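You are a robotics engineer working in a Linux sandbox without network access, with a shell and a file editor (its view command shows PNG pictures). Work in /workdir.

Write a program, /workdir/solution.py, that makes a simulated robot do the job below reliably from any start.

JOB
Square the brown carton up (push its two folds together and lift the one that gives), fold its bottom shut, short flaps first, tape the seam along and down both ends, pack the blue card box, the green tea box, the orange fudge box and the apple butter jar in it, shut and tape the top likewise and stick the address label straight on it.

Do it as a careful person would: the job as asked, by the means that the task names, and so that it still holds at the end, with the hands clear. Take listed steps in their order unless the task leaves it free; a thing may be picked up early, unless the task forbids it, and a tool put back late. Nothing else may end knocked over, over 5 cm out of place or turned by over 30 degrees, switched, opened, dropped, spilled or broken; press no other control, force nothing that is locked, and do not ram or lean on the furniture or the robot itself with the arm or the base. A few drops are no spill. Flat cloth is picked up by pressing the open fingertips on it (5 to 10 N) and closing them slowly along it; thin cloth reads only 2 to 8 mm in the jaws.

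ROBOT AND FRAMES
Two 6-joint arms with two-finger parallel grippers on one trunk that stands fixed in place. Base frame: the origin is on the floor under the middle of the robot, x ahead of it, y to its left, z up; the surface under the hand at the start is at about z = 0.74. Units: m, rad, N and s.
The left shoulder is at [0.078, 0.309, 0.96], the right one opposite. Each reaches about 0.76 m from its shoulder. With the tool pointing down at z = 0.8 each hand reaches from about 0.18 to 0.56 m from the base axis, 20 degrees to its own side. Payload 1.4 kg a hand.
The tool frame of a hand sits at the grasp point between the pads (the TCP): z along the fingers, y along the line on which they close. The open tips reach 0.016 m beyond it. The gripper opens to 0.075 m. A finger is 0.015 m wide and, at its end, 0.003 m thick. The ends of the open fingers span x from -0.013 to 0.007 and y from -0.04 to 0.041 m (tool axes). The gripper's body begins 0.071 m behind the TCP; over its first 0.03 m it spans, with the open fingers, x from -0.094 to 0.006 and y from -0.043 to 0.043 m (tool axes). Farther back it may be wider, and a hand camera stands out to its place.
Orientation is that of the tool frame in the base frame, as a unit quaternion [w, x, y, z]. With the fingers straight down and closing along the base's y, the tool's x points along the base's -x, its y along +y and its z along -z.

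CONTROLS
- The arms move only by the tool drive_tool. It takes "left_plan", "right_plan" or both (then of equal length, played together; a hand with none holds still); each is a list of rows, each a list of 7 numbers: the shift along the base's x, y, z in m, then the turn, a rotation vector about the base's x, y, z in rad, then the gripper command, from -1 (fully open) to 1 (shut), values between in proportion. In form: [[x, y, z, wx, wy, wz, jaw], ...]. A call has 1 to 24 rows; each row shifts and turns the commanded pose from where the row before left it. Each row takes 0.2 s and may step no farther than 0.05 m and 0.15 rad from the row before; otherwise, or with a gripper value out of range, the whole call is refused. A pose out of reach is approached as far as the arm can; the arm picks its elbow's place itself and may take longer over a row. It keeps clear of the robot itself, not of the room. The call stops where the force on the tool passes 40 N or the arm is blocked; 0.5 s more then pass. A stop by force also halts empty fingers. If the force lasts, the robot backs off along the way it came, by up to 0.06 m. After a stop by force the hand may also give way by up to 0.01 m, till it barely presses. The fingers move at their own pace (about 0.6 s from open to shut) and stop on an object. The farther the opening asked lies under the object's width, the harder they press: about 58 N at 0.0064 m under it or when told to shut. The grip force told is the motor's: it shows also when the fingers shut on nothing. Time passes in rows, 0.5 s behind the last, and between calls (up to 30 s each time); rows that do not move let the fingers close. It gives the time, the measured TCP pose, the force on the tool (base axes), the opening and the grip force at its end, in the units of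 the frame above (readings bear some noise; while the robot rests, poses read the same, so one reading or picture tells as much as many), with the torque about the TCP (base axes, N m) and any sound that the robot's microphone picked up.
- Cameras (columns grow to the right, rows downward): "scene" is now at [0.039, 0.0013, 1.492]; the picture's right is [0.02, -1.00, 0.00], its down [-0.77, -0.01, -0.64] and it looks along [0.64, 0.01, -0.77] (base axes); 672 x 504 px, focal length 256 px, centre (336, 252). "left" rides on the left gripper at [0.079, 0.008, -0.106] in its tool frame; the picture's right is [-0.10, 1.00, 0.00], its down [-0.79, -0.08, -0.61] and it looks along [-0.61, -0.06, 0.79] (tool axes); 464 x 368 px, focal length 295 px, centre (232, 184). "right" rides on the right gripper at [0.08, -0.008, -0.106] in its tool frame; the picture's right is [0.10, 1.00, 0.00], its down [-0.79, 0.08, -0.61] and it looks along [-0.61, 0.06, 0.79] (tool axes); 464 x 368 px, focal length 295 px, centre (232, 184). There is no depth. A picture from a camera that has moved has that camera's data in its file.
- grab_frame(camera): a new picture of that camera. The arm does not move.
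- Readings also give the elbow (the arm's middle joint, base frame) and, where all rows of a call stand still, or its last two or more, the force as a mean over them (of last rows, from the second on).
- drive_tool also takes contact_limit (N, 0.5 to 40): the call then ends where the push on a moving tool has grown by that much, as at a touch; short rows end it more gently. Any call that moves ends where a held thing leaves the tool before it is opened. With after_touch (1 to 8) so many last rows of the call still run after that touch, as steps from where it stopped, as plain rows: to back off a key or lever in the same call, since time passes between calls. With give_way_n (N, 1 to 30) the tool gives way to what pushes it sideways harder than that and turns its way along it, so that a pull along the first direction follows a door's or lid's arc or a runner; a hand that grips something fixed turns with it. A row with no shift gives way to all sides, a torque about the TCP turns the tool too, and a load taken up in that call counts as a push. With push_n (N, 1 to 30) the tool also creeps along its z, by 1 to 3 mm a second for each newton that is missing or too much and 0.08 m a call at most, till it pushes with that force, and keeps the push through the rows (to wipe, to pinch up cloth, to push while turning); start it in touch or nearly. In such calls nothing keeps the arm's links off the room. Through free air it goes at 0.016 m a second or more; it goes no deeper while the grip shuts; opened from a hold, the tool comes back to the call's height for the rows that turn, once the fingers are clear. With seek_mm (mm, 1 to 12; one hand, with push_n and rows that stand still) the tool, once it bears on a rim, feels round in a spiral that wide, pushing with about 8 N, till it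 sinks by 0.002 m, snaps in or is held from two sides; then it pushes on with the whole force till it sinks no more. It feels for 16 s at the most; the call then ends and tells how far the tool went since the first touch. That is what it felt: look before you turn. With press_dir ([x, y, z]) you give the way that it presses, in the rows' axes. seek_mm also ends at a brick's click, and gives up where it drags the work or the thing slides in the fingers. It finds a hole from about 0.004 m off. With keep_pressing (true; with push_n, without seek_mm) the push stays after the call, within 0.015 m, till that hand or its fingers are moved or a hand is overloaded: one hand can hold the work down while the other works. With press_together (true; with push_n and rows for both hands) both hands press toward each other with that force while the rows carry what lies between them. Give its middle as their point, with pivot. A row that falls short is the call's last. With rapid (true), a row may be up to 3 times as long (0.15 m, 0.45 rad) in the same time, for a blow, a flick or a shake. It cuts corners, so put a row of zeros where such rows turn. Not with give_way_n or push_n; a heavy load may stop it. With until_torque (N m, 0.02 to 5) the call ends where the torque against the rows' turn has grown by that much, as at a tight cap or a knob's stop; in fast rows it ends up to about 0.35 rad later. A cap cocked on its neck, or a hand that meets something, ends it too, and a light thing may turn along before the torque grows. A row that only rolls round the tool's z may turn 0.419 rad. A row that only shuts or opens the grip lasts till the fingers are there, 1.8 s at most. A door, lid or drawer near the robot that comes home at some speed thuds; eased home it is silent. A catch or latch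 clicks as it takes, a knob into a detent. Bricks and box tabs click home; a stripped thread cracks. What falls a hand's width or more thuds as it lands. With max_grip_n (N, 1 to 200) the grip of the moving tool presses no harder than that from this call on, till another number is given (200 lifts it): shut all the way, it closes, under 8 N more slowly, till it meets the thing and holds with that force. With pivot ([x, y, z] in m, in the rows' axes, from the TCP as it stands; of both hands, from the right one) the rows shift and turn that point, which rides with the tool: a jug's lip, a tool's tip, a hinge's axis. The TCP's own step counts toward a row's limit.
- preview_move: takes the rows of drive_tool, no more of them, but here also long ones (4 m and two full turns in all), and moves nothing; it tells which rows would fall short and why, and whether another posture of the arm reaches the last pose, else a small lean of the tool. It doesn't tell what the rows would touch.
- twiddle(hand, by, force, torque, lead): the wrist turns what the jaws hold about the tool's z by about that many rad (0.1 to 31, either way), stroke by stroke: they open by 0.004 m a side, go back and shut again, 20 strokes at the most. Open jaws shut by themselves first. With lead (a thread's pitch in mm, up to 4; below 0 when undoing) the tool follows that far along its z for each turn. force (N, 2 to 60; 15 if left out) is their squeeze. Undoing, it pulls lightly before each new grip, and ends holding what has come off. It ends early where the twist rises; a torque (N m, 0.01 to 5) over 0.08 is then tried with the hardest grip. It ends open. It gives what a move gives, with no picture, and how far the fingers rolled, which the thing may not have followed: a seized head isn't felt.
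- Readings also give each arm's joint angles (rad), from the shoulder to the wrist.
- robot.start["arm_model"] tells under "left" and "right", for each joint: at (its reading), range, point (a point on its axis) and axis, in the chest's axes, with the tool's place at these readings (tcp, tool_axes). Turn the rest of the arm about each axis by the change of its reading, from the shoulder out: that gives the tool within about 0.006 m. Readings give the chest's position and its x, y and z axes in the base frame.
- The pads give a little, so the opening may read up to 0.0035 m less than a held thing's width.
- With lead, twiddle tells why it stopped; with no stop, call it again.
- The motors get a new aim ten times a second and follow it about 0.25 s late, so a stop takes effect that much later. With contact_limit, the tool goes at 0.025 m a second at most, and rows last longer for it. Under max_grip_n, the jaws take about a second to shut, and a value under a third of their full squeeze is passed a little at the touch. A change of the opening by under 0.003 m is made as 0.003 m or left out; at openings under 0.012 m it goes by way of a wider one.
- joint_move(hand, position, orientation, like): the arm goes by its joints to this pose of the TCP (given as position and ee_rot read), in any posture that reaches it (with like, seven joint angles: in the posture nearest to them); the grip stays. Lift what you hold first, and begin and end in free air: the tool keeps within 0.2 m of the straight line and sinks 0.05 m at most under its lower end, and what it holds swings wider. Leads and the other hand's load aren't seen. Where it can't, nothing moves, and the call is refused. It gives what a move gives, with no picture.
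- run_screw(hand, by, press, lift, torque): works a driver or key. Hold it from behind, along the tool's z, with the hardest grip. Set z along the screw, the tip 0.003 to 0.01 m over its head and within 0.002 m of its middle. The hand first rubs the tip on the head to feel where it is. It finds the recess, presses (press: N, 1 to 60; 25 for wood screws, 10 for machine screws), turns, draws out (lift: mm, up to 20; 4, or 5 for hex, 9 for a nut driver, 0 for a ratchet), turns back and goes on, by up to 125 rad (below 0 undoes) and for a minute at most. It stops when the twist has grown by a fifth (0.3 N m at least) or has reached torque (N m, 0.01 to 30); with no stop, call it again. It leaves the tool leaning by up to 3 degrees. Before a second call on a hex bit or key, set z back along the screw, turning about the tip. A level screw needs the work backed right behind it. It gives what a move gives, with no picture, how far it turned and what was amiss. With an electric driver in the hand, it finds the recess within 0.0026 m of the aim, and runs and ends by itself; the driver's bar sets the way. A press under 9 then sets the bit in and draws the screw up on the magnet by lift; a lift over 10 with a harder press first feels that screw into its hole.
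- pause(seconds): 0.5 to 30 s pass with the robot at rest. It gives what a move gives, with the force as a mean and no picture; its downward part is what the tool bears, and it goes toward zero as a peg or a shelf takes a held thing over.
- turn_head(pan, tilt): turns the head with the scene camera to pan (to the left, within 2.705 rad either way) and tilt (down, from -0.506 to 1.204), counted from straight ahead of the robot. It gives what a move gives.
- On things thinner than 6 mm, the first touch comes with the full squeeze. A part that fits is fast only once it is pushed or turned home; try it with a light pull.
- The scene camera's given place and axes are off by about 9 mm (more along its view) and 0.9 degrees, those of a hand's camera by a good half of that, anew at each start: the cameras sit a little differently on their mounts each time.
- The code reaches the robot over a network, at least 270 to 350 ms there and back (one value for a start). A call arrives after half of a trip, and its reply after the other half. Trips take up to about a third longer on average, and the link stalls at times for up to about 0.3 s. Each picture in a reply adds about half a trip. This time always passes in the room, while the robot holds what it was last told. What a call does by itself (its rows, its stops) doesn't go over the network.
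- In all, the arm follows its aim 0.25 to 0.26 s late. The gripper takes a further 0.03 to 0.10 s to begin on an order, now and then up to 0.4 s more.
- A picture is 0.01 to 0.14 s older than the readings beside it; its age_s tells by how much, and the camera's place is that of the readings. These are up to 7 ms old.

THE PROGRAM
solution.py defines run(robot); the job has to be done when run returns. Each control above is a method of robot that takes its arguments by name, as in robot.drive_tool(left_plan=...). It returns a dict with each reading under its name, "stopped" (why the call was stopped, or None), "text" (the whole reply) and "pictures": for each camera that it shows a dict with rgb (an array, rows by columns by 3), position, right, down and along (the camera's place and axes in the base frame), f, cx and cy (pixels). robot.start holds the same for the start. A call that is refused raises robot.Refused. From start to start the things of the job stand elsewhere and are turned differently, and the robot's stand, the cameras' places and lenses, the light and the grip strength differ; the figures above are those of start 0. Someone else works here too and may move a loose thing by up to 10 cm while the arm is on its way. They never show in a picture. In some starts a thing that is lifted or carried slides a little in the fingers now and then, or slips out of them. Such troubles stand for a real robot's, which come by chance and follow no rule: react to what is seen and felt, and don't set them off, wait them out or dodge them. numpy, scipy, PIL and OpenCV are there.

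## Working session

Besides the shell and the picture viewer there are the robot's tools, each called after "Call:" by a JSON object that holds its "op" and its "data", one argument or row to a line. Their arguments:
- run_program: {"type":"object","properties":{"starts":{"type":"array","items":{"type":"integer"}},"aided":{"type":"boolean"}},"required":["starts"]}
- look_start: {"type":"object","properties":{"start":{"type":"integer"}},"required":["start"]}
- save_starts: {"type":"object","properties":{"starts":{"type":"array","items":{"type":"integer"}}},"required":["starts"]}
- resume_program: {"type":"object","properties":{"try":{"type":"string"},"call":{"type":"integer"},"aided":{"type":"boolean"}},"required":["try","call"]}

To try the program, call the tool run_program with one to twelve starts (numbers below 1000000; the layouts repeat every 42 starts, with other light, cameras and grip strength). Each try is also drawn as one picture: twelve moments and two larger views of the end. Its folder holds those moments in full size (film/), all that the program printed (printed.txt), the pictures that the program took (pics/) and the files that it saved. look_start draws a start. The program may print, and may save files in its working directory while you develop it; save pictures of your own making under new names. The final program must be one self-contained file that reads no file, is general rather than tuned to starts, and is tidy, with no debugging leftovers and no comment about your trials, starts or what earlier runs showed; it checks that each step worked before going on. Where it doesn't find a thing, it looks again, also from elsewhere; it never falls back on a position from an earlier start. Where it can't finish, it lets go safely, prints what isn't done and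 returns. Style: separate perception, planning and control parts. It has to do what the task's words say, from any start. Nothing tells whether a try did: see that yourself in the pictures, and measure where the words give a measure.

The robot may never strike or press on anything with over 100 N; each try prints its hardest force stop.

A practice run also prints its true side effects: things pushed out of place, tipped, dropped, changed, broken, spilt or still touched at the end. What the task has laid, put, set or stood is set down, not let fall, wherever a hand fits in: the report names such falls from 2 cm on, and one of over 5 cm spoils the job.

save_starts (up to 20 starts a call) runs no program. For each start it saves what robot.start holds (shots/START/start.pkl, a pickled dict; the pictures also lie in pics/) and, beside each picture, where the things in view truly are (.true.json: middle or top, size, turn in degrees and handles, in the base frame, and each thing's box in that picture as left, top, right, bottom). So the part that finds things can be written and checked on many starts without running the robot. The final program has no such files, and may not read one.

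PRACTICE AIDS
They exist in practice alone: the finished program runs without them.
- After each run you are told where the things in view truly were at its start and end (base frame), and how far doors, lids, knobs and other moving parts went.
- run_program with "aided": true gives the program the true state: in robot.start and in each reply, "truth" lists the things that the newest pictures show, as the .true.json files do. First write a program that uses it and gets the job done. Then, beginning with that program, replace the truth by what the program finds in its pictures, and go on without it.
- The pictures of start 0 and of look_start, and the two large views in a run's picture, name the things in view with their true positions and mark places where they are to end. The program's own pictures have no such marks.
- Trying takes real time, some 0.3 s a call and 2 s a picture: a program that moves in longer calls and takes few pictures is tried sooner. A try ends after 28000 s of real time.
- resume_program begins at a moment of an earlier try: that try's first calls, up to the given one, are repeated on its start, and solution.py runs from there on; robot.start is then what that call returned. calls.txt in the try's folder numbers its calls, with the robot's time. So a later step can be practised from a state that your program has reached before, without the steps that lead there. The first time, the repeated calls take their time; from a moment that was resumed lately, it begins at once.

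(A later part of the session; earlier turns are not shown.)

```bash
cd /workdir; for r in 043 044; do sed -n '/^def run/,$p' runs/${r}_*/solution.py; cat runs/${r}_*/printed.txt | cut -c1-160 | tail -22; done; ls -la --time-style=full-iso runs/044_*/solution.py runs/044_*/film.png runs/046_*/solution.py runs/046_*/film.png
```

```text
def run(robot):
    b=Bot(robot)
    turn(b,(.41,-.14),30)
    b.go(L,*T([.33,.15,1.0],Ry(-20)@DOWN),quiet=1)
    b.go(Rr,*T([.40,-.40,1.0],Ry(-20)@DOWN,-1),quiet=1)
    pick_gun(b,(.345,-.569,.769),10); b.load[Rr]=GLOAD
    b.go(Rr,b.cmd[Rr][0]+[0,0,.1])
    b.go(Rr,*b.ff(Rr,gun_t(V(.48,-.38,.90),gunR(Rz(20)@V(0,1,0),85)),[0,0,0]),step=.02,astep=.08); b.pic('scene'); gun_truth(b); print(roller(b))

212s l tip [468  -2 988] err [2 0 6] 1.4deg push [ 0.1 -2.  -0.5] g0.0
212s r tip [ 386 -319  981] err [ 0  1 -1] 0.6deg push [-0.2 -0.   0.6] g0.0
214s l tip [462 -29 870] err [2 2 8] 0.8deg push [ 0.7 -3.3 -1.8] g0.0
214s r tip [ 394 -291  865] err [ 1 -2  2] 0.4deg push [ 0.3  1.2 -1.1] g0.0
216s l tip [454 -49 869] err [ 7 12  1] 2.3deg push [ 0.1 -5.5 -1.8] g0.0
216s r tip [ 398 -270  864] err [-2 -8 -3] 1.6deg push [ 0.7  2.7 -0.7] g0.0
220s l tip [358 -40 864] err [-4  8 -8] 3.3deg push [ 1.3 -4.4 -0.4] g0.0
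220s r tip [ 465 -241  862] err [  7 -12  -3] 3.9deg push [-1.2  3.5  0. ] g0.0
222s l tip [341 -17 874] err [ 3 -2  2] 0.6deg push [-0.2 -0.6  0.4] g0.0
222s r tip [ 481 -266  873] err [ 0 -1  1] 0.7deg push [ 0.5  1.1 -0.5] g0.0
224s l tip [ 324    9 1001] err [ 0 -1 -1] 0.8deg push [-0.5  0.5  1.1] g0.0
224s r tip [ 575 -310 1008] err [12 -1  2] 3.6deg push [-3.9 -0.2 -0.1] g0.0
   BOX [ 422 -133  871] top [ 0.  0. -1.] left [-0.44  0.9   0.  ] 10 bbf=53 fbf=53 lbf=96 lw=87 rbf=97 rw=87
236s r tip [ 380 -562  832] err [-1  0 -1] 0.4deg push [ 0.1 -0.2  0.4] g75.0
243s r tip [ 380 -562  749] err [0 0 0] 0.2deg push [ 0.5  0.1 -1. ] g75.0
245s r tip [ 384 -570  751]  push [ 0.1  1.1 -0.7] g21.8
   {'name': 'red tape gun', 'centre': [0.422, -0.515, 0.769], 'size': [0.307, 0.125, 0.058], 'yaw': 24.0, 'tilt': 0, 'handles': [[0.344, -0.57, 0.769]]}
250s r tip [ 370 -560  837] err [ -9   2 -16] 3.2deg push [-0.   0.6  5.5] g21.8
   {'name': 'red tape gun', 'centre': [0.41, -0.51, 0.856], 'size': [0.307, 0.125, 0.058], 'yaw': 24.0, 'tilt': 4, 'handles': [[0.332, -0.565, 0.86]]}
252s r tip [ 374 -564  935] err [ -5  -2 -18] 3.4deg push [-0.1  0.5  5.9] g21.8
  IK right [ 0.39  -0.546  0.986] [-0.83  0.56  1.13  1.54  1.33  2.06] 0.022
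  STOP right hand out of reach, approached as far as the arm can: row 4 (row 4: joint 4, 6 at its end (1 is at the shoulder); short by 0.007 m and 0.07 rad)
def run(robot):
    b=Bot(robot); b.load[Rr]=GLOAD
    c,W=stand_pose(b); print(c)
    b.jgo(Rr,gun_t(V(.46,-.44,.92),gunR(V(0,1,0),80)))
    b.jgo(Rr,gun_t(c+W@V(0,-.18,-.04),gunR(W[:,1],90)))
    hold_flaps(b,c,W); box_pose(b)
    gmove(b,c,W,[(-.18,-.04,92,0,0)],step=.02); b.pic('scene'); gun_truth(b)
    gmove(b,c,W,[(-.135,-.045,92,0,0),(-.127,-.045,92,3,0)]); box_pose(b); gun_truth(b)
    gmove(b,c,W,[(-.127,-.005,92,3,1)]); box_pose(b)
    gmove(b,c,W,[(-.122,.012,90,2,-2),(-.11,.016,90,1,-4),(-.05,.016,85,1,-4)]); box_pose(b);  gun_truth(b)
    gmove(b,c,W,[(0.0,.016,90,1,-4)]); box_pose(b)

   BOX [ 422 -133  871] top [-0.  0. -1.] left [-0.44  0.9   0.  ] 8 bbf=53 fbf=53 lbf=96 lw=87 rw=87
[ 0.4221 -0.1331  0.9221]
276s l tip [395 -77 928]  push [  0.9  -1.9 -18.7] g54.2
   BOX [ 423 -135  871] top [-0.  0. -1.] left [-0.45  0.89  0.  ] 10 bbf=90 fbf=90 lbf=96 lw=87 rbf=97 rw=87
278s roller [   3 -180  -39] want (-0.18, -0.04, 92) el 92 F [-2.4  2.9 -5. ]
   {'name': 'red tape gun', 'centre': [0.527, -0.342, 1.012], 'size': [0.307, 0.125, 0.058], 'yaw': 157.0, 'tilt': 87, 'handles': [[0.526, -0.33, 1.107]]}
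281s roller [   3 -126  -42] want (-0.127, -0.045, 92) el 92 F [-3.6 -1.8 -7.1]
   BOX [ 423 -135  871] top [-0.  0. -1.] left [-0.45  0.9   0.  ] 10 bbf=90 fbf=90 lbf=96 lw=87 rbf=97 rw=87
   {'name': 'red tape gun', 'centre': [0.504, -0.301, 1.008], 'size': [0.307, 0.125, 0.058], 'yaw': 161.0, 'tilt': 87, 'handles': [[0.503, -0.288, 1.103]]}
284s roller [   5 -126    1] want (-0.127, -0.005, 92) el 92 F [ 0.  -3.1 -4.9]
   BOX [ 423 -135  871] top [-0.  0. -1.] left [-0.45  0.9   0.  ] 10 bbf=90 fbf=90 lbf=96 lw=87 rbf=97 rw=87
288s roller [ -14 -106    2] want (-0.05, 0.016, 85) el 78 F [ 1.6 -9.1 -1.8]
   BOX [ 412 -129  874] top [ 0.01 -0.02 -1.  ] left [-0.37  0.93 -0.02] 10 bbf=90 fbf=90 lbf=96 lw=87 rbf=97 rw=87
   {'name': 'red tape gun', 'centre': [0.47, -0.258, 1.061], 'size': [0.307, 0.125, 0.058], 'yaw': -98.0, 'tilt': 83, 'handles': [[0.467, -0.218, 1.147]]}
  SND heard: rip
291s roller [-19 -46  -8] want (0.0, 0.016, 90) el 84 F [ 1.3 -6.9 -2.7]
   BOX [388 -76 871] top [-0.  0. -1.] left [-0.31  0.95  0.  ] 10 bbf=90 fbf=90 lbf=96 lw=87 rbf=97 rw=87
-rw-r--r-- 1 agent agent 1491254 1970-01-01 00:00:00.000000000 +0000 runs/044_start19/film.png
-rw-r--r-- 1 agent agent   18873 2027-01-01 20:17:52.279877251 +0000 runs/044_start19/solution.py
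-rw-r--r-- 1 agent agent 1388484 1970-01-01 00:00:00.000000000 +0000 runs/046_start19/film.png
-rw-r--r-- 1 agent agent   20433 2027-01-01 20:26:41.991717641 +0000 runs/046_start19/solution.py
```

```bash
cd /workdir; cat >> s3.py <<'E'
def turn(b,to,yaw):
    c,W=stand_pose(b); y0=np.degrees(np.arctan2(W[1,0],W[0,0]))
    def hands(c,y,d,z,F=0):
        W=Rz(y); return [b.ff(h,T(c+W@V(0,sg*(.1135+d),z),Rz(y*.6)@Ry(-15)@Rx(-50*sg)@DOWN,1),W@V(0,-sg*F,0)) for h,sg in((L,1),(Rr,-1))]
    b.go2(*hands(c,y0,.05,.06)); b.go2(*hands(c,y0,.02,-.06)); b.go2(*hands(c,y0,0,-.06,3),step=.008)
    e=V(*to,c[2]); P=[hands(c+(e-c)*k,y0+(yaw-y0)*k,.002,-.06,3) for k in np.linspace(0,1,25)[1:]]
    b.rows({L:[p[0] for p in P],Rr:[p[1] for p in P]})
    b.go2(*hands(e,yaw,.03,-.05)); b.go2(*hands(e,yaw,.03,.04)); box_pose(b)
E
cat s2.py s3.py > e.py; cat >> e.py <<'E'
def run(robot):
    b=Bot(robot)
    turn(b,(.42,-.13),50)
    b.go(L,*T([.33,.10,1.0],Ry(-20)@DOWN),quiet=1)
    b.jgo(Rr,T([.40,-.40,1.0],Ry(-20)@DOWN,-1))
    pick_gun(b,(.345,-.569,.769),10); b.load[Rr]=GLOAD
    b.go(Rr,b.cmd[Rr][0]+[0,0,.1])
    c,W=stand_pose(b)
    b.jgo(Rr,gun_t(V(.46,-.44,.92),gunR(V(0,1,0),80)))
    b.jgo(Rr,gun_t(c+W@V(0,-.17,-.04),gunR(W[:,1],90)))
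    hold_flaps(b,c,W,.04); rep(b)
E
./mk.sh e.py 039 107; python3 dry.py 039
```

```text
107 207.6 s grab_frame
call 4 turn(b,(.42,-.13),50) {'right ik': (array([ 0.514, -0.221,  0.87 ]), array([-0.06,  1.2 ,  0.58,  1.54,  0.71, -0.72]), np.float64(0.005))}
call 20 hold_flaps(b,c,W,.04); rep(b) {'left ik': (array([ 0.45 , -0.052,  1.034]), array([ 0.56,  0.9 ,  0.43,  1.44,  0.78, -1.13]), np.float64(0.051))}
call 21 hold_flaps(b,c,W,.04); rep(b) {'left ik': (array([ 0.436, -0.11 ,  0.984]), array([ 0.67,  1.1 ,  0.24,  1.38,  0.82, -0.99]), np.float64(0.003))}
Traceback (most recent call last):
  File "/workdir/dry.py", line 40, in <module>
    m=Mock(sys.argv[1]); G=runpy.run_path('/workdir/solution.py'); G['run'](m)
                                                                   ~~~~~~~~^^^
  File "/workdir/solution.py", line 365, in run
    hold_flaps(b,c,W,.04); rep(b)
                           ~~~^^^
  File "/workdir/solution.py", line 302, in rep
    cc,W=stand_pose(b); p,G=true_roller(b); u=W.T@G[:,0]
                            ~~~~~~~~~~~^^^
  File "/workdir/solution.py", line 298, in true_roller
    t=[t for t in b.r['truth'] if t['name']=='red tape gun'][0]; G=b.R(Rr)@GR.T
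      ~~~~~~~~~~~~~~~~~~~~~~~~~~~~~~~~~~~~~~~~~~~~~~~~~~~~~~^^^
IndexError: list index out of range
```

Call:
{"op": "resume_program", "data": {
  "try": "039_start19",
  "call": 107,
  "aided": true
}}

```text
start 19: the program ran to its end; ended at 276 s after 30 calls; force stops 0; side effects: care carton back bottom is still touched; care carton front bottom is still touched; tape gun is still touched; picture: runs/047_start19/film.png
truly, at the start (base frame, m): blue card box middle [0.434, 0.144, 0.75], turned -100.0 degrees; brown carton inside top [0.404, -0.172, 0.823], turned -87.0 degrees; green tea box middle [0.302, 0.18, 0.759], turned 10.0 degrees; orange fudge box middle [0.436, 0.259, 0.755], turned 123.0 degrees; apple butter jar middle [0.615, 0.021, 0.764], turned 136.0 degrees; address label middle [0.565, 0.14, 0.815], turned -90.0 degrees; brown carton left bottom flap middle [0.36, -0.144, 0.748], turned to 0.0 degrees (shut 90.0, open 0.0); brown carton front bottom flap middle [0.358, -0.174, 0.742], turned to 0.0 degrees (shut 90.0, open 0.0); brown carton left wall middle [0.447, -0.14, 0.748], turned to 2.0 degrees (shut 90.0, open 0.0); brown carton back bottom flap middle [0.364, -0.334, 0.751], turned to 0.0 degrees (shut 90.0, open 0.0); brown carton back wall middle [0.456, -0.33, 0.751], turned to 178.0 degrees (shut 90.0, open 0.0); brown carton left top flap middle [0.535, -0.136, 0.748], turned to 0.0 degrees (shut 90.0, open 0.0); brown carton front top flap middle [0.54, -0.166, 0.742], turned to 0.0 degrees (shut 90.0, open 0.0); brown carton back top flap middle [0.547, -0.326, 0.751], turned to 0.0 degrees (shut 90.0, open 0.0); red tape gun middle [0.434, -0.536, 0.769], turned 10.0 degrees; leaflet middle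 [0.759, -0.22, 0.873], turned -90.0 degrees
truly, at the end (base frame, m): brown carton middle [0.341, -0.202, 0.871], turned -54.0 degrees; blue card box middle [0.434, 0.144, 0.75], turned -100.0 degrees; green tea box middle [0.302, 0.18, 0.759], turned 10.0 degrees; orange fudge box middle [0.436, 0.259, 0.755], turned 123.0 degrees; brown carton left bottom flap middle [0.365, -0.096, 0.913], turned to 96.7 degrees (shut 90.0, open 0.0); brown carton back bottom flap middle [0.44, -0.129, 0.922], turned to 90.7 degrees (shut 90.0, open 0.0); red tape gun middle [0.531, -0.331, 1.014], turned 163.0 degrees; brown carton front bottom flap middle [0.373, -0.178, 0.922], turned to 90.7 degrees (shut 90.0, open 0.0); brown carton left wall middle [0.341, -0.063, 0.871], turned to 90.2 degrees (shut 90.0, open 0.0); brown carton back wall middle [0.473, -0.105, 0.871], turned to 89.8 degrees (shut 90.0, open 0.0); brown carton right bottom flap middle [0.448, -0.212, 0.913], turned to 97.3 degrees (shut 90.0, open 0.0); brown carton left top flap middle [0.341, -0.064, 0.784], turned to 1.3 degrees (shut 90.0, open 0.0); brown carton right wall middle [0.472, -0.244, 0.871], turned to 90.2 degrees (shut 90.0, open 0.0); brown carton front top flap middle [0.341, -0.202, 0.78], turned to 0.9 degrees (shut 90.0, open 0.0); brown carton right top flap middle [0.472, -0.244, 0.784], turned to -0.0 degrees (shut 90.0, open 0.0); leaflet middle [0.759, -0.22, 0.873], turned -90.0 degrees
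truly, parts that move: brown carton left bottom flap turns from 90 (shut) to 0 (open) degrees: 0 at the start, 0 to 96.8 on the way, 96.7 at the end; brown carton front bottom flap turns from 90 (shut) to 0 (open) degrees: 0 at the start, 0 to 90.7 on the way, 90.7 at the end; brown carton left wall turns from 90 (shut) to 0 (open) degrees: 2 at the start, 2 to 90.2 on the way, 90.2 at the end; brown carton back bottom flap turns from 90 (shut) to 0 (open) degrees: 0 at the start, 0 to 90.7 on the way, 90.7 at the end; brown carton back wall turns from 90 (shut) to 0 (open) degrees: 178 at the start, 89.8 to 178 on the way, 89.8 at the end; brown carton left top flap turns from 90 (shut) to 0 (open) degrees: 0 at the start, 0 to 1.3 on the way, 1.3 at the end; brown carton front top flap turns from 90 (shut) to 0 (open) degrees: 0 at the start, 0 to 1 on the way, 0.9 at the end; brown carton back top flap turns from 90 (shut) to 0 (open) degrees: 0 at the start, 0 to 1 on the way, 1 at the end
   BOX [ 426 -160  871] top [-0.  0. -1.] left [0.25 0.97 0.  ] 10 bbf=53 fbf=53 lbf=96 lw=88 rbf=97 rw=88
212s l tip [466  -1 988] err [0 1 6] 1.3deg push [ 0.2 -1.7 -1.1] g0.0
212s r tip [ 385 -318  982] err [-1  1  0] 2.3deg push [0.6 0.2 0.3] g0.0
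214s l tip [460 -27 871] err [0 4 9] 1.1deg push [ 0.8 -3.5 -2.6] g0.0
214s r tip [ 394 -291  864] err [ 0 -1  2] 2.4deg push [ 0.7  1.4 -1.1] g0.0
216s l tip [451 -49 873] err [ 4 12  5] 1.0deg push [ 0.1 -5.  -2.5] g0.0
216s r tip [ 397 -269  864] err [-1 -7 -3] 3.1deg push [ 0.9  2.8 -0.6] g0.0
  IK right [ 0.476 -0.239  0.877] [-0.12  1.09  0.83  1.54  0.68 -0.72] 0.013
223s l tip [312 -37 878] err [2 1 6] 0.7deg push [ 2.7 -5.5 -4.7] g0.0
223s r tip [ 560 -220  852] err [0 2 1] 2.4deg push [-0.1 -0.1  0.1] g0.0
224s l tip [310 -36 964] err [0 2 2] 0.5deg push [ 1.1 -2.1 -1.8] g0.0
224s r tip [ 571 -220  935] err [-2  2 -4] 2.7deg push [-1.3 -0.5  1. ] g0.0
   BOX [ 405 -152  871] top [ 0.  0. -1.] left [-0.58  0.81  0.  ] 11 bbf=53 fbf=53 lbf=96 lw=89 rbf=97 rw=89
237s r tip [ 377 -563  832] err [-4 -1 -1] 2.7deg push [-0.2 -0.4 -0.2] g75.0
243s r tip [ 380 -562  749] err [-1  0  0] 2.4deg push [ 0.  -0.1 -1.1] g75.0
245s r tip [ 383 -568  750]  push [-0.3  0.7 -0.4] g22.1
   {'name': 'red tape gun', 'centre': [0.424, -0.514, 0.77], 'size': [0.307, 0.125, 0.058], 'yaw': 22.0, 'tilt': 1, 'handles': [[0.344, -0.566, 0.769]]}
250s r tip [ 369 -558  837] err [-11   3 -16] 4.5deg push [-0.2  0.1  5.4] g21.8
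   {'name': 'red tape gun', 'centre': [0.413, -0.51, 0.855], 'size': [0.307, 0.125, 0.058], 'yaw': 22.0, 'tilt': 5, 'handles': [[0.333, -0.562, 0.859]]}
252s r tip [ 372 -563  935] err [ -8  -1 -18] 4.7deg push [-0.1  0.3  5.5] g21.8
   BOX [ 404 -152  871] top [-0.  0. -1.] left [-0.58  0.81  0.  ] 9 bbf=53 fbf=53 lbf=96 lw=89 rbf=97 rw=89
276s l tip [ 379 -114  928]  push [  2.1  -2.6 -20. ] g54.2
   BOX [ 407 -154  871] top [-0. -0. -1.] left [-0.59  0.81  0.  ] 10 bbf=90 fbf=90 lbf=96 lw=90 rbf=97 rw=90
   true [  -8 -159  -45] el 93 w [-1.    0.03  0.05]
```

```bash
cd /workdir; tail -1 runs/047_*/calls.txt; sed -n '/^gb=/,/^if __name/p' ls.py | head -n -1 >> s3.py; cat s2.py s3.py > e.py; cat >> e.py <<'E'
def run(robot):
    b=Bot(robot); b.load[Rr]=GLOAD
    c,W=stand_pose(b); c0=c; c=c-rep(b); X=V(0,0,0); EL=65
    B,m=gunballs(c0,W,[(-.02,.014,90),(.04,.014,80),(.105,.014,EL),(.127,0,EL),(.127,-.06,EL)]); r=search(c0,W,B,[(.06,.05,0)])[0]; print(r)
    X=gfollow(b,c,W,[(-.17,-.045,92,0,0),(-.13,-.055,92,0,0),(-.127,-.055,92,0,5),(-.127,0,92,0,5)],X,log=True); rep(b)
    X=gfollow(b,c,W,[(-.127,0,92,0,3),(-.123,.010,92,-45,3),(-.113,.014,92,-90,4),(-.10,.014,90,-90,6),(-.03,.014,90,-90,6)],X,log=True); rep(b)
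    R=W@Rz(r[3])@Ry(r[4])@Rz(r[5])@DOWN; p=c0+W@V(*r[2])
    b.go(L,b.p(L)+W@V(0,.0,.03),b.R(L),step=.01,quiet=1); b.go(L,*T(p+[0,0,.03],R,1),quiet=1); b.go(L,*b.ff(L,T(p,R,1),[0,0,-20]),step=.006)
    X=gfollow(b,c,W,[(-.03,.014,90,-90,6),(.105,.014,EL,-90,6)],X,log=True); rep(b)
    X=gfollow(b,c,W,[(.105,.014,EL,-90,5),(.123,.01,EL,-135,3),(.127,0,EL,-180,4),(.127,-.04,EL,-180,5)],X,log=True); rep(b)
    X=gfollow(b,c,W,[(.127,-.04,EL,-180,5),(.127,-.07,EL,-180,5)],X,log=True); rep(b)
E
./mk.sh e.py 047 137; python3 dry.py 047
```

```text
137 276.2 s grab_frame
dry ok 40 calls 24 s137 276.2 s grab_frame
call 19 b.go(L,b.p(L)+W@V(0,.0,.03),b.R(L),step=.01,quiet=1); b.go(L,*T(p+[0,0 {'arms': np.float64(0.002)}
call 20 b.go(L,b.p(L)+W@V(0,.0,.03),b.R(L),step=.01,quiet=1); b.go(L,*T(p+[0,0 {'arms': np.float64(0.008)}
call 27 X=gfollow(b,c,W,[(-.03,.014,90,-90,6),(.105,.014,EL,-90,6)],X,log=True {'arms': np.float64(0.011)}
call 28 X=gfollow(b,c,W,[(-.03,.014,90,-90,6),(.105,.014,EL,-90,6)],X,log=True {'arms': np.float64(0.007)}
call 29 X=gfollow(b,c,W,[(-.03,.014,90,-90,6),(.105,.014,EL,-90,6)],X,log=True {'arms': np.float64(0.007)}
call 30 X=gfollow(b,c,W,[(-.03,.014,90,-90,6),(.105,.014,EL,-90,6)],X,log=True {'arms': np.float64(0.012)}
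call 38 X=gfollow(b,c,W,[(.127,-.04,EL,-180,5),(.127,-.07,EL,-180,5)],X,log=Tr {'arms': np.float64(0.009)}
call 39 X=gfollow(b,c,W,[(.127,-.04,EL,-180,5),(.127,-.07,EL,-180,5)],X,log=Tr {'arms': np.float64(0.006)}
call 40 X=gfollow(b,c,W,[(.127,-.04,EL,-180,5),(.127,-.07,EL,-180,5)],X,log=Tr {'arms': np.float64(0.006)}
```

Call:
{"op": "resume_program", "data": {
  "try": "047_start19",
  "call": 137,
  "aided": true
}}

```text
start 19: the program ran to its end; ended at 339 s after 47 calls; force stops 0; side effects: care carton back bottom is still touched; tape gun is still touched; picture: runs/048_start19/film.png
truly, at the start (base frame, m): blue card box middle [0.434, 0.144, 0.75], turned -100.0 degrees; brown carton inside top [0.404, -0.172, 0.823], turned -87.0 degrees; green tea box middle [0.302, 0.18, 0.759], turned 10.0 degrees; orange fudge box middle [0.436, 0.259, 0.755], turned 123.0 degrees; apple butter jar middle [0.615, 0.021, 0.764], turned 136.0 degrees; address label middle [0.565, 0.14, 0.815], turned -90.0 degrees; brown carton left bottom flap middle [0.36, -0.144, 0.748], turned to 0.0 degrees (shut 90.0, open 0.0); brown carton front bottom flap middle [0.358, -0.174, 0.742], turned to 0.0 degrees (shut 90.0, open 0.0); brown carton left wall middle [0.447, -0.14, 0.748], turned to 2.0 degrees (shut 90.0, open 0.0); brown carton back bottom flap middle [0.364, -0.334, 0.751], turned to 0.0 degrees (shut 90.0, open 0.0); brown carton back wall middle [0.456, -0.33, 0.751], turned to 178.0 degrees (shut 90.0, open 0.0); brown carton left top flap middle [0.535, -0.136, 0.748], turned to 0.0 degrees (shut 90.0, open 0.0); brown carton front top flap middle [0.54, -0.166, 0.742], turned to 0.0 degrees (shut 90.0, open 0.0); brown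 carton back top flap middle [0.547, -0.326, 0.751], turned to 0.0 degrees (shut 90.0, open 0.0); red tape gun middle [0.434, -0.536, 0.769], turned 10.0 degrees; leaflet middle [0.759, -0.22, 0.873], turned -90.0 degrees
truly, at the end (base frame, m): brown carton middle [0.24, -0.061, 0.871], turned -65.0 degrees; blue card box middle [0.434, 0.144, 0.75], turned -100.0 degrees; green tea box middle [0.302, 0.18, 0.759], turned 10.0 degrees; orange fudge box middle [0.436, 0.259, 0.755], turned 123.0 degrees; apple butter jar middle [0.621, 0.023, 0.764], turned 136.0 degrees; address label middle [0.565, 0.14, 0.815], turned -90.0 degrees; brown carton back bottom flap middle [0.354, -0.015, 0.922], turned to 90.5 degrees (shut 90.0, open 0.0); red tape gun middle [0.362, -0.116, 1.02], turned -62.0 degrees; brown carton right bottom flap middle [0.347, -0.094, 0.913], turned to 97.2 degrees (shut 90.0, open 0.0); brown carton back wall middle [0.391, 0.002, 0.871], turned to 92.4 degrees (shut 90.0, open 0.0); brown carton right wall middle [0.362, -0.131, 0.871], turned to 87.6 degrees (shut 90.0, open 0.0); brown carton front bottom flap middle [0.268, -0.048, 0.948], turned to 50.1 degrees (shut 90.0, open 0.0); brown carton left bottom flap middle [0.284, 0.035, 0.914], turned to 96.6 degrees (shut 90.0, open 0.0); brown carton right top flap middle [0.362, -0.131, 0.784], turned to -0.0 degrees (shut 90.0, open 0.0); brown carton left wall middle [0.268, 0.072, 0.871], turned to 87.6 degrees (shut 90.0, open 0.0); brown carton front top flap middle [0.241, -0.061, 0.78], turned to 1.6 degrees (shut 90.0, open 0.0)
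truly, parts that move: brown carton left bottom flap turns from 90 (shut) to 0 (open) degrees: 0 at the start, 0 to 96.8 on the way, 96.6 at the end; brown carton front bottom flap turns from 90 (shut) to 0 (open) degrees: 0 at the start, 0 to 90.7 on the way, 50.1 at the end; brown carton left wall turns from 90 (shut) to 0 (open) degrees: 2 at the start, 2 to 90.2 on the way, 87.6 at the end; brown carton back bottom flap turns from 90 (shut) to 0 (open) degrees: 0 at the start, 0 to 90.7 on the way, 90.5 at the end; brown carton back wall turns from 90 (shut) to 0 (open) degrees: 178 at the start, 89.8 to 178 on the way, 92.4 at the end; brown carton left top flap turns from 90 (shut) to 0 (open) degrees: 0 at the start, 0 to 1.3 on the way, 1.3 at the end; brown carton front top flap turns from 90 (shut) to 0 (open) degrees: 0 at the start, 0 to 1.6 on the way, 1.6 at the end; brown carton back top flap turns from 90 (shut) to 0 (open) degrees: 0 at the start, 0 to 0 on the way, 0 at the end
   BOX [ 407 -154  871] top [-0. -0. -1.] left [-0.59  0.81  0.  ] 10 bbf=90 fbf=90 lbf=96 lw=90 rbf=97 rw=90
   BOX [ 407 -154  871] top [-0. -0. -1.] left [-0.59  0.81  0.  ] 10 bbf=90 fbf=90 lbf=96 lw=90 rbf=97 rw=90
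   true [  -2 -155  -46] el 94 w [-1.    0.03  0.01]
(np.float64(0.02104226451166763), 0.49, (0.06, 0.05, 0), 45, 45, 240)
[-152  -44] 92 ; [-140  -51] 92 ; [-128  -55] 92 ; [-122  -55] 92 ; [-119  -54] 92 ; [-115  -48] 92 rip; [-114  -28] 92 rip; [-114  -14] 92 rip; [-114    0] 92 ; 289s roller [  -1 -114    0] X [ 0.5  0.  -0.3]
   BOX [ 402 -152  871] top [-0.  0. -1.] left [-0.57  0.82  0.  ] 10 bbf=90 fbf=90 lbf=96 lw=90 rbf=97 rw=90
   true [   5 -128   -2] el 94 w [-1.  0.  0.]
[-116   -1] 92 ; [-118  -11] 92 ; [-116  -19] 90 ; [-115  -15] 90 rip; [-101  -10] 90 rip; [-81 -10] 90 ; [-66 -11] 90 ; [-51 -13] 90 ; [-51 -13] 90 ; 301s roller [ -2 -51 -13] X [3.3 3.8 0. ]
   BOX [ 364 -105  871] top [-0. -0. -1.] left [-0.53  0.85 -0.  ] 10 bbf=90 fbf=90 lbf=96 lw=90 rbf=97 rw=90
   true [  10 -127  -17] el 89 w [-1.    0.01  0.04]
314s l tip [419 -70 923] err [  9 -39 100] 17.6deg push [ -0.1  -2.2 -21.2] g0.0
[ 17 -23] 88 ; [ 18 -22] 85 ; [ 18 -16] 82 ; [ 21 -15] 80 ; [ 24 -13] 78 ; [ 28 -13] 75 ; [ 37 -14] 72 ; [ 48 -15] 70 ; [ 55 -16] 68 ; [ 64 -15] 65 ; 326s roller [-29  64 -15] X [2.6 4.3 0. ]
   BOX [316 -29 871] top [ 0. -0. -1.] left [-0.41  0.91 -0.  ] 9 bbf=90 fbf=53 lbf=96 lw=87 rbf=97 rw=87
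   true [  -5 -129  -13] el 55 w [-1.   -0.07  0.06]
[ 62 -14] 65 ; [ 61 -13] 65 ; [57 -8] 65 ; [ 56 -10] 65 rip; [ 55 -12] 65 ; [ 49 -25] 65 ; 334s roller [-16  49 -25] X [ 3.3  0.  -3.7]
   BOX [315 -29 871] top [ 0. -0. -1.] left [-0.41  0.91 -0.  ] 9 bbf=90 fbf=54 lbf=96 lw=87 rbf=97 rw=87
   true [  14 -136  -22] el 53 w [-1.   -0.06 -0.02]
  SND snap
[ 44 -37] 65 snap; [ 41 -44] 65 ; [ 39 -47] 65 ; 338s roller [-20  39 -47] X [ 3.1  0.  -3.9]
   BOX [315 -29 871] top [ 0. -0. -1.] left [-0.41  0.91 -0.  ] 9 bbf=90 fbf=50 lbf=96 lw=87 rbf=97 rw=87
   true [  14 -147  -43] el 51 w [-1.   -0.03 -0.04]
```

```bash
cd /workdir; cat >> s3.py <<'E'
def gfollow(b,c,W,pts,X,every=2,seg=.007,track=None):
    """pts: y,z,el,Fy,Fz ; track: axis (1|2) whose nominal is the measured place"""
    P=[]
    for a,e in zip(pts,pts[1:]):
        a,e=V(*a),V(*e); n=int(max(np.linalg.norm((e-a)[:2])/seg,abs(e[2]-a[2])/3,np.abs(e-a)[3:].max()/1.5))+1; P+=[a+(e-a)*k/n for k in range(1,n+1)]
    for i in range(0,len(P),every):
        rows=[]; m=W.T@(roller(b)-c)
        for y,z,el,fy,fz in P[i:i+every]:
            p=V(0,y,z); F=V(0,fy,fz)
            if track: p[track]+=np.clip(m[track]-p[track],-.02,.02)
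            X=X*(F==0); rows.append(b.ff(Rr,gun_t(c+W@p,gunR(W[:,1],el)),W@(F+X),at=ROLLER))
        r=b.rows({Rr:b.path(Rr,rows,step=.04)})
        m=W.T@(roller(b)-c); C=W.T@np.linalg.inv(b.stiff(Rr,ROLLER))@W; k=F==0
        X[k]+=.6*np.linalg.solve(C[k][:,k],(p-m)[k]); X=np.clip(X,-3,3)
        print(np.round(m*1000).astype(int)[1:],r.get('heard') or '',end='; ')
    print('X',np.round(X,1))
    return X
E
cat s2.py s3.py > e.py; cat >> e.py <<'E'
def run(robot):
    b=Bot(robot); b.load[Rr]=GLOAD
    c,W=stand_pose(b); c0=c; c=c-rep(b); X=V(0,0,0); EL=50
    B,m=gunballs(c0,W,[(-.02,.014,90),(.04,.014,80),(.105,.014,EL),(.127,0,EL),(.127,-.06,EL)]); r=search(c0,W,B,[(.06,.05,0)])[0]; print(r)
    X=gfollow(b,c,W,[(-.16,-.05,92,0,0),(-.13,-.055,92,0,0),(-.127,-.055,92,4.5,0),(-.127,0,92,4.5,0)],X,track=None); rep(b)
    X=gfollow(b,c,W,[(-.127,0,92,4.5,0),(-.127,.012,92,2.5,0),(-.127,.02,92,2.5,0),(-.11,.02,92,0,0),(-.11,.014,92,0,-5)],X); rep(b)
    X=gfollow(b,c,W,[(-.11,.014,92,0,-5),(-.03,.014,90,0,-5)],X,track=2); rep(b)
    R=W@Rz(r[3])@Ry(r[4])@Rz(r[5])@DOWN; p=c0+W@V(*r[2])
    b.go(L,b.p(L)+W@V(0,.0,.03),b.R(L),step=.01,quiet=1); b.go(L,*T(p+[0,0,.03],R,1),quiet=1); b.go(L,*b.ff(L,T(p,R,1),[0,0,-20]),step=.006)
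    X=gfollow(b,c,W,[(-.03,.014,90,0,-5),(.10,.014,EL,0,-5)],X,track=2); rep(b)
    X=gfollow(b,c,W,[(.10,.014,EL,0,-5),(.118,.012,EL,0,-3),(.135,.008,EL,0,0),(.135,-.008,EL,0,0),(.127,-.008,EL,-4.5,0),(.127,-.045,EL,-4.5,0)],X); rep(b)
E
./mk.sh e.py 047 137; python3 dry.py 047 2>&1 | cut -c1-30,75-
```

```text
call 22 b.go(L,b.p(L)+W@V(0,.0[0,0 {'arms': np.float64(0.003)}
call 23 b.go(L,b.p(L)+W@V(0,.0[0,0 {'arms': np.float64(0.008)}
call 29 X=gfollow(b,c,W,[(-.03); r {'arms': np.float64(0.012)}
call 30 X=gfollow(b,c,W,[(-.03); r {'arms': np.float64(0.007)}
call 31 X=gfollow(b,c,W,[(-.03); r {'arms': np.float64(0.01)}
call 33 X=gfollow(b,c,W,[(-.03); r {'arms': np.float64(0.003)}
call 34 X=gfollow(b,c,W,[(-.03); r {'arms': np.float64(0.0)}
call 35 X=gfollow(b,c,W,[(.10,,EL, {'arms': np.float64(0.011)}
call 42 X=gfollow(b,c,W,[(.10,,EL, {'arms': np.float64(0.007)}
call 43 X=gfollow(b,c,W,[(.10,,EL, {'arms': np.float64(-0.0)}
call 44 X=gfollow(b,c,W,[(.10,,EL, {'arms': np.float64(-0.003)}
dry ok 44 calls 25 s137 276.2 s grab_frame
```

```bash
cd /workdir; sed -i 's/EL=50/EL=55/' e.py; ./mk.sh e.py 047 137
```

```text
137 276.2 s grab_frame
```

Call:
{"op": "resume_program", "data": {
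  "try": "047_start19",
  "call": 137,
  "aided": true
}}

```text
start 19: the program ran to its end; ended at 344 s after 51 calls; force stops 0; side effects: care carton back bottom is still touched; tape gun is still touched; picture: runs/049_start19/film.png
truly, at the start (base frame, m): blue card box middle [0.434, 0.144, 0.75], turned -100.0 degrees; brown carton inside top [0.404, -0.172, 0.823], turned -87.0 degrees; green tea box middle [0.302, 0.18, 0.759], turned 10.0 degrees; orange fudge box middle [0.436, 0.259, 0.755], turned 123.0 degrees; apple butter jar middle [0.615, 0.021, 0.764], turned 136.0 degrees; address label middle [0.565, 0.14, 0.815], turned -90.0 degrees; brown carton left bottom flap middle [0.36, -0.144, 0.748], turned to 0.0 degrees (shut 90.0, open 0.0); brown carton front bottom flap middle [0.358, -0.174, 0.742], turned to 0.0 degrees (shut 90.0, open 0.0); brown carton left wall middle [0.447, -0.14, 0.748], turned to 2.0 degrees (shut 90.0, open 0.0); brown carton back bottom flap middle [0.364, -0.334, 0.751], turned to 0.0 degrees (shut 90.0, open 0.0); brown carton back wall middle [0.456, -0.33, 0.751], turned to 178.0 degrees (shut 90.0, open 0.0); brown carton left top flap middle [0.535, -0.136, 0.748], turned to 0.0 degrees (shut 90.0, open 0.0); brown carton front top flap middle [0.54, -0.166, 0.742], turned to 0.0 degrees (shut 90.0, open 0.0); brown carton back top flap middle [0.547, -0.326, 0.751], turned to 0.0 degrees (shut 90.0, open 0.0); red tape gun middle [0.434, -0.536, 0.769], turned 10.0 degrees; leaflet middle [0.759, -0.22, 0.873], turned -90.0 degrees
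truly, at the end (base frame, m): brown carton middle [0.339, -0.203, 0.871], turned -54.0 degrees; blue card box middle [0.434, 0.144, 0.75], turned -100.0 degrees; brown carton inside top [0.405, -0.154, 0.916], turned -54.0 degrees; green tea box middle [0.302, 0.18, 0.759], turned 10.0 degrees; orange fudge box middle [0.436, 0.259, 0.755], turned 123.0 degrees; apple butter jar middle [0.621, 0.023, 0.764], turned 136.0 degrees; address label middle [0.565, 0.14, 0.815], turned -90.0 degrees; red tape gun middle [0.312, -0.021, 1.042], turned -52.0 degrees; brown carton left bottom flap middle [0.363, -0.096, 0.913], turned to 96.9 degrees (shut 90.0, open 0.0); brown carton back bottom flap middle [0.438, -0.13, 0.922], turned to 90.7 degrees (shut 90.0, open 0.0); brown carton back wall middle [0.471, -0.106, 0.871], turned to 89.9 degrees (shut 90.0, open 0.0); brown carton left wall middle [0.339, -0.064, 0.871], turned to 90.1 degrees (shut 90.0, open 0.0); brown carton front bottom flap middle [0.372, -0.179, 0.922], turned to 90.6 degrees (shut 90.0, open 0.0); brown carton front top flap middle [0.34, -0.202, 0.78], turned to 1.7 degrees (shut 90.0, open 0.0); label feeder middle [0.591, 0.14, 0.777], turned -90.0 degrees; leaflet middle [0.759, -0.22, 0.873], turned -90.0 degrees
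truly, parts that move: brown carton left bottom flap turns from 90 (shut) to 0 (open) degrees: 0 at the start, 0 to 96.9 on the way, 96.9 at the end; brown carton front bottom flap turns from 90 (shut) to 0 (open) degrees: 0 at the start, 0 to 90.7 on the way, 90.6 at the end; brown carton left wall turns from 90 (shut) to 0 (open) degrees: 2 at the start, 2 to 90.2 on the way, 90.1 at the end; brown carton back bottom flap turns from 90 (shut) to 0 (open) degrees: 0 at the start, 0 to 90.7 on the way, 90.7 at the end; brown carton back wall turns from 90 (shut) to 0 (open) degrees: 178 at the start, 89.8 to 178 on the way, 89.9 at the end; brown carton left top flap turns from 90 (shut) to 0 (open) degrees: 0 at the start, 0 to 1.3 on the way, 1.3 at the end; brown carton front top flap turns from 90 (shut) to 0 (open) degrees: 0 at the start, 0 to 1.7 on the way, 1.7 at the end; brown carton back top flap turns from 90 (shut) to 0 (open) degrees: 0 at the start, 0 to 0 on the way, 0 at the end
   BOX [ 407 -154  871] top [-0. -0. -1.] left [-0.59  0.81  0.  ] 9 bbf=90 fbf=90 lbf=96 lw=90 rbf=97
   BOX [ 407 -154  871] top [-0. -0. -1.] left [-0.59  0.81  0.  ] 9 bbf=90 fbf=90 lbf=96 lw=90 rbf=97
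   true [  -2 -155  -46] el 94 w [-1.    0.03  0.01]
(np.float64(0.016145187956742857), 0.49, (0.06, 0.05, 0), 45, 45, 240)
[-143  -49] ; [-133  -53] ; [-123  -55] ; [-121  -55] ; [-120  -52] ; [-120  -36] rip; [-120  -21] ; [-120   -9] rip; [-119    2] ; X [-0.1 -0.  -0.1]
   BOX [ 407 -154  871] top [-0.  0. -1.] left [-0.59  0.81  0.  ] 9 bbf=90 fbf=90 lbf=96 lw=90 rbf=97
   true [   1 -126    1] el 95 w [-1.    0.02 -0.  ]
[-96  14] rip; [-88  18] ; [-103   23] ; [-107   21] ; [-108   14] ; [-116    9] ; X [ 1.2 -0.1 -0. ]
   BOX [ 407 -154  871] top [-0. -0. -1.] left [-0.59  0.81  0.  ] 8 bbf=90 fbf=90 lbf=96 lw=90
   true [  -1 -121    7] el 93 w [-1.    0.05  0.02]
[-114    9] ; [-111   11] ; [-54  15] rip; [-43  15] rip; [-37  16] ; [-28  16] rip; X [-0.2 -0.3 -0. ]
   BOX [ 407 -154  871] top [-0. -0. -1.] left [-0.59  0.81  0.  ] 8 bbf=90 fbf=90 lbf=96 lw=90
   true [ -4 -38  14] el 92 w [-1.    0.04  0.03]
318s l tip [420 -65 923] err [  9 -35 100] 16.7deg push [ -0.2  -3.4 -21.8] g0.0
[-14  17] ; [-1 18] rip; [12 19] ; [26 19] rip; [38 18] rip; [52 17] ; [67 16] rip; [82 14] ; [94 12] rip; [100  11] ; X [ 1.9 -1.5 -0. ]
   BOX [ 405 -154  871] top [-0.  0. -1.] left [-0.59  0.81  0.  ] 7 bbf=90 fbf=90 lbf=96 lw=90
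   true [ 2 74 14] el 53 w [-1.    0.04 -0.01]
[110  11] rip; [125  11] ; [137  12] ; [142   7] ; [152  -2] ; [149  -9] rip; [148 -16] ; [147 -26] rip;   SND snap
[146 -27] snap; [147 -28] ; X [-1.9 -0.  -2.7]
   BOX [ 405 -154  871] top [-0. -0. -1.] left [-0.59  0.81 -0.  ] 7 bbf=90 fbf=90 lbf=96 lw=90
   true [ 10 126 -24] el 56 w [-1.    0.04 -0.05]
```

```bash
cd /workdir; python3 sc.py 049 4 250 170 450 350 2.6 2
```

```text
(no output)
```

View /workdir/v/a.png

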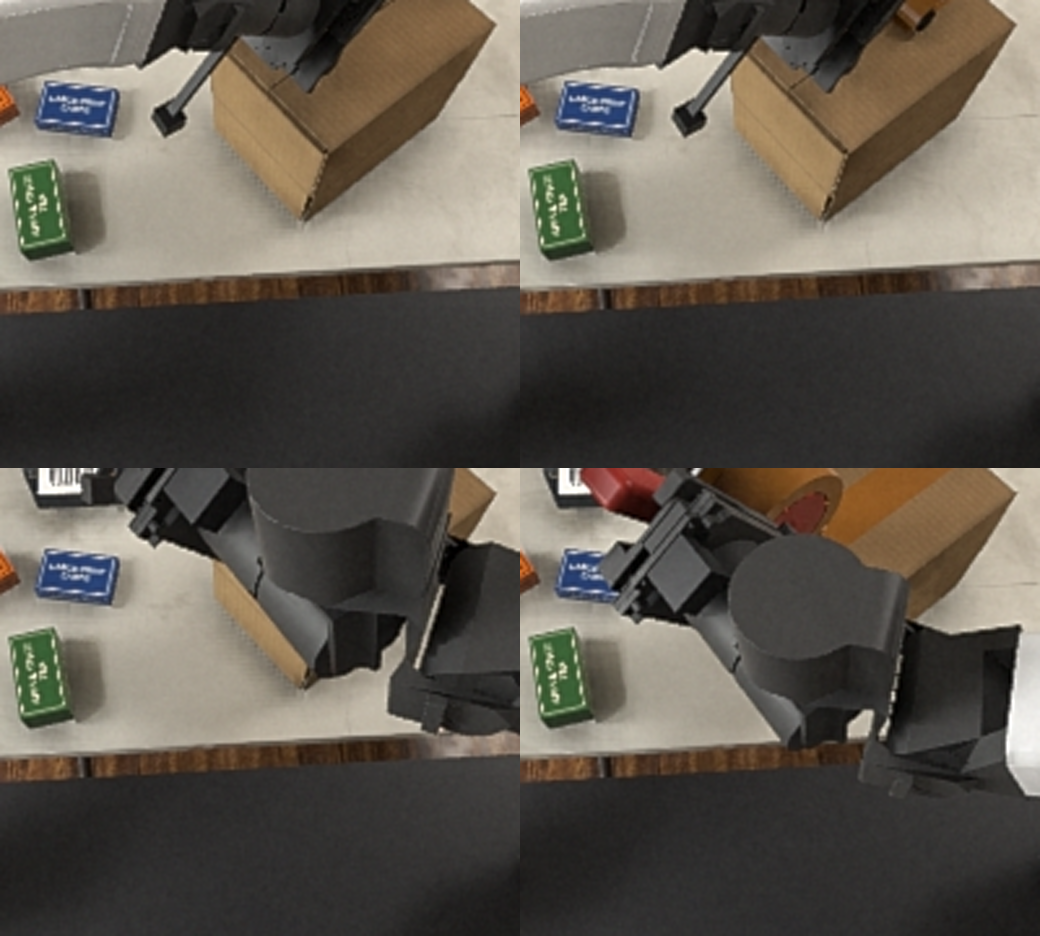

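```bash
cd /workdir; tail -1 runs/049_*/calls.txt; cat s2.py s3.py > e.py; cat >> e.py <<'E'
def run(robot):
    b=Bot(robot); b.load[Rr]=GLOAD
    c,W=stand_pose(b)
    b.go(Rr,*b.ff(Rr,gun_t(c+W@V(0,.17,-.02),gunR(W[:,1],56)),[0,0,0]),step=.01)
    b.go(Rr,*b.ff(Rr,gun_t(c+W@V(0,.16,.05),gunR(W[:,1],70)),[0,0,0]),step=.02)
    b.go(Rr,*b.ff(Rr,gun_t(c+W@V(0,-.17,.05),gunR(W[:,1],90)),[0,0,0]),step=.03)
    b.go(L,b.p(L)+W@V(0,.0,.03),b.R(L),step=.01,quiet=1); b.jgo(L,T([.3,.25,1.0],Ry(-20)@DOWN))
    b.jgo(Rr,gun_t(V(.46,-.44,.92),gunR(V(0,1,0),80))); b.pic('scene')
    p=V(.380,-.563,.765); R=Rz(24)@GR
    b.jgo(Rr,(p+[0,0,.15],R,1)); b.go(Rr,*b.ff(Rr,(p+[0,0,.02],R,1),[0,0,0]),step=.02); b.go(Rr,*b.ff(Rr,(p,R,1),[0,0,-1]),step=.005); del b.load[Rr]
    b.go(Rr,p,R); b.grip(Rr,-1); b.go(Rr,p+[0,0,.1],R); b.pic('scene'); gun_truth(b)
    b.jgo(Rr,T([.40,-.35,1.0],Ry(-20)@DOWN))
    turn(b,(.40,-.16),-10); b.jgo(L,T([.3,.25,1.0],Ry(-20)@DOWN))
    c,W=stand_pose(b); look(b,Rr,c+W@V(0,-.11,-.03),.2,Rx(35)@Rz(90)@DOWN)
E
./mk.sh e.py 049 188; python3 dry.py 049 2>&1 | cut -c1-30,75-
```

```text
188 343.7 s grab_frame
call 2 b.go(Rr,*b.ff(Rr,gun_t(tep {'arms': np.float64(0.002)}
call 3 b.go(Rr,*b.ff(Rr,gun_t(ste {'arms': np.float64(0.005)}
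call 8 b.jgo(Rr,(p+[0,0,.15],R0,0 {'right ik': (array([ 0.375, -0.531,  0.954]), array([-0.74,  0.27,  1.64,  1.15,  1.54,  2.06]), np.float64(0.049))}
call 9 b.jgo(Rr,(p+[0,0,.15],R0,0 {'right ik': (array([ 0.377, -0.534,  0.823]), array([-0.74,  0.45,  1.94,  0.67,  1.53,  2.06]), np.float64(0.049))}
call 10 b.jgo(Rr,(p+[0,0,.15],,0,0 {'right ik': (array([ 0.375, -0.533,  0.799]), array([-0.74,  0.5 ,  1.97,  0.6 ,  1.54,  2.06]), np.float64(0.049))}
call 11 b.go(Rr,p,R); b.grip(R; gu {'right ik': (array([ 0.364, -0.531,  0.788]), array([-0.74,  0.52,  1.98,  0.6 ,  1.58,  2.06]), np.float64(0.049))}
call 12 b.go(Rr,p,R); b.grip(R; gu {'right ik': (array([ 0.364, -0.531,  0.788]), array([-0.74,  0.52,  1.98,  0.6 ,  1.58,  2.06]), np.float64(0.049))}
call 13 b.go(Rr,p,R); b.grip(R; gu {'right ik': (array([ 0.364, -0.531,  0.888]), array([-0.74,  0.34,  1.8 ,  0.97,  1.58,  2.06]), np.float64(0.049))}
call 14 b.jgo(Rr,T([.40,-.35,172, -0.515,  0.898]), array([-0.7 ,  0.3 ,  1.81,  0.96,  1.59,  2.06]), np.float64(0.014))}
dry ok 23 calls 44 s188 343.7 s grab_frame
```

```bash
cd /workdir; sed -i "s/G=runpy.run_path('\/workdir\/solution.py'); G\['run'\](m)/G=runpy.run_path('\/workdir\/solution.py'); m.c.update({h:(np.array(v[0]),np.array(v[1])) for h,v in G['RESUME'].items()}); G['run'](m)/" dry.py; python3 dry.py 049 2>&1 | cut -c1-30,75-
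```

```text
call 18 turn(b,(.40,-.16),-10)ght ik': (array([ 0.48, -0.25,  0.87]), array([-0.13,  1.11,  0.8 ,  1.54,  0.71, -0.81]), np.float64(0.016))}
call 19 turn(b,(.40,-.16),-10)ght ik': (array([ 0.46 , -0.255,  0.877]), array([-0.16,  1.04,  0.93,  1.54,  0.7 , -0.78]), np.float64(0.013))}
dry ok 23 calls 44 s
```

Call:
{"op": "resume_program", "data": {
  "try": "049_start19",
  "call": 188,
  "aided": true
}}

```text
start 19: the program ran to its end; ended at 396 s after 22 calls; force stops 0; side effects: care carton left is still touched; picture: runs/050_start19/film.png
truly, at the start (base frame, m): blue card box middle [0.434, 0.144, 0.75], turned -100.0 degrees; brown carton inside top [0.404, -0.172, 0.823], turned -87.0 degrees; green tea box middle [0.302, 0.18, 0.759], turned 10.0 degrees; orange fudge box middle [0.436, 0.259, 0.755], turned 123.0 degrees; apple butter jar middle [0.615, 0.021, 0.764], turned 136.0 degrees; address label middle [0.565, 0.14, 0.815], turned -90.0 degrees; brown carton left bottom flap middle [0.36, -0.144, 0.748], turned to 0.0 degrees (shut 90.0, open 0.0); brown carton front bottom flap middle [0.358, -0.174, 0.742], turned to 0.0 degrees (shut 90.0, open 0.0); brown carton left wall middle [0.447, -0.14, 0.748], turned to 2.0 degrees (shut 90.0, open 0.0); brown carton back bottom flap middle [0.364, -0.334, 0.751], turned to 0.0 degrees (shut 90.0, open 0.0); brown carton back wall middle [0.456, -0.33, 0.751], turned to 178.0 degrees (shut 90.0, open 0.0); brown carton left top flap middle [0.535, -0.136, 0.748], turned to 0.0 degrees (shut 90.0, open 0.0); brown carton front top flap middle [0.54, -0.166, 0.742], turned to 0.0 degrees (shut 90.0, open 0.0); brown carton back top flap middle [0.547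, -0.326, 0.751], turned to 0.0 degrees (shut 90.0, open 0.0); red tape gun middle [0.434, -0.536, 0.769], turned 10.0 degrees; leaflet middle [0.759, -0.22, 0.873], turned -90.0 degrees
truly, at the end (base frame, m): brown carton middle [0.342, -0.201, 0.871], turned -52.0 degrees; brown carton inside top [0.407, -0.151, 0.916], turned -52.0 degrees; green tea box middle [0.302, 0.18, 0.759], turned 10.0 degrees; apple butter jar middle [0.621, 0.023, 0.764], turned 136.0 degrees; address label middle [0.565, 0.14, 0.815], turned -90.0 degrees; brown carton left wall middle [0.339, -0.063, 0.871], turned to 90.1 degrees (shut 90.0, open 0.0); brown carton right wall middle [0.475, -0.24, 0.871], turned to 90.1 degrees (shut 90.0, open 0.0); brown carton left bottom flap middle [0.364, -0.094, 0.913], turned to 96.9 degrees (shut 90.0, open 0.0); brown carton right top flap middle [0.475, -0.24, 0.784], turned to 0.0 degrees (shut 90.0, open 0.0); brown carton right bottom flap middle [0.451, -0.208, 0.913], turned to 97.2 degrees (shut 90.0, open 0.0); brown carton left top flap middle [0.339, -0.063, 0.784], turned to 1.2 degrees (shut 90.0, open 0.0); brown carton back bottom flap middle [0.439, -0.126, 0.922], turned to 90.7 degrees (shut 90.0, open 0.0); brown carton front bottom flap middle [0.375, -0.176, 0.922], turned to 90.6 degrees (shut 90.0, open 0.0); brown carton back wall middle [0.472, -0.101, 0.871], turned to 89.9 degrees (shut 90.0, open 0.0); brown carton front top flap middle [0.343, -0.201, 0.78], turned to 1.4 degrees (shut 90.0, open 0.0); leaflet middle [0.759, -0.22, 0.873], turned -90.0 degrees
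truly, parts that move: brown carton left bottom flap turns from 90 (shut) to 0 (open) degrees: 0 at the start, 0 to 96.9 on the way, 96.9 at the end; brown carton front bottom flap turns from 90 (shut) to 0 (open) degrees: 0 at the start, 0 to 90.7 on the way, 90.6 at the end; brown carton left wall turns from 90 (shut) to 0 (open) degrees: 2 at the start, 2 to 90.2 on the way, 90.1 at the end; brown carton back bottom flap turns from 90 (shut) to 0 (open) degrees: 0 at the start, 0 to 90.7 on the way, 90.7 at the end; brown carton back wall turns from 90 (shut) to 0 (open) degrees: 178 at the start, 89.8 to 178 on the way, 89.9 at the end; brown carton left top flap turns from 90 (shut) to 0 (open) degrees: 0 at the start, 0 to 1.3 on the way, 1.2 at the end; brown carton front top flap turns from 90 (shut) to 0 (open) degrees: 0 at the start, 0 to 2.5 on the way, 1.4 at the end; brown carton back top flap turns from 90 (shut) to 0 (open) degrees: 0 at the start, 0 to 0 on the way, 0 at the end
   BOX [ 405 -154  871] top [-0. -0. -1.] left [-0.59  0.81 -0.  ] 7 bbf=90 fbf=90 lbf=96 lw=90
347s r tip [ 272   61 1085] err [ -2   0 -23] 3.3deg push [0.4 0.2 3.1] g21.8
349s r tip [ 302   18 1170] err [ -5   4 -29] 4.9deg push [0.5 1.  3.1] g21.8
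353s r tip [ 543 -307 1173] err [  2  -1 -29] 9.1deg push [0.7 0.9 5.1] g21.8
373s r tip [ 386 -566  778] err [-9 -1 -6] 3.8deg push [1.6 0.8 1.1] g21.6
375s r tip [ 396 -566  765] err [ 3 -3  4] 2.3deg push [-0.3 -0.  -1.1] g21.6
376s r tip [ 394 -567  759] err [11 -5 10] 4.0deg push [-1.4 -0.4 -2.7] g21.8
379s r tip [ 380 -559  848] err [-2  2 -1] 3.1deg push [-0.5 -0.8 -0.1] g75.0
   {'name': 'red tape gun', 'centre': [0.444, -0.521, 0.769], 'size': [0.307, 0.125, 0.058], 'yaw': 26.0, 'tilt': 0, 'handles': [[0.368, -0.579, 0.769]]}
   BOX [ 405 -148  871] top [-0. -0. -1.] left [-0.61  0.79  0.  ] 8 bbf=90 fbf=90 lbf=96 lw=90
391s l tip [304 -15 987] err [0 4 5] 0.8deg push [ 2.2 -4.7 -3.8] g0.0
391s r tip [ 603 -295  974] err [2 0 1] 2.7deg push [1.6 0.9 0.3] g0.0
393s l tip [325 -38 868] err [3 5 5] 1.0deg push [ 3.6 -8.1 -7.1] g0.0
393s r tip [ 562 -268  850] err [ 8 -4 -1] 2.7deg push [-3.1  0.5  0.7] g0.0
  IK right [ 0.519 -0.259  0.865] [-0.14  1.19  0.59  1.54  0.72 -0.82] 0.004
  STOP right hand out of reach, approached as far as the arm can: row 9 (row 9: joint 4 at its end (1 is at the shoulder); short by 0.005 m and 0.035 rad)
```

```bash
cd /workdir; python3 sc.py 050 2 250 170 450 350 2.6 2
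```

```text
(no output)
```

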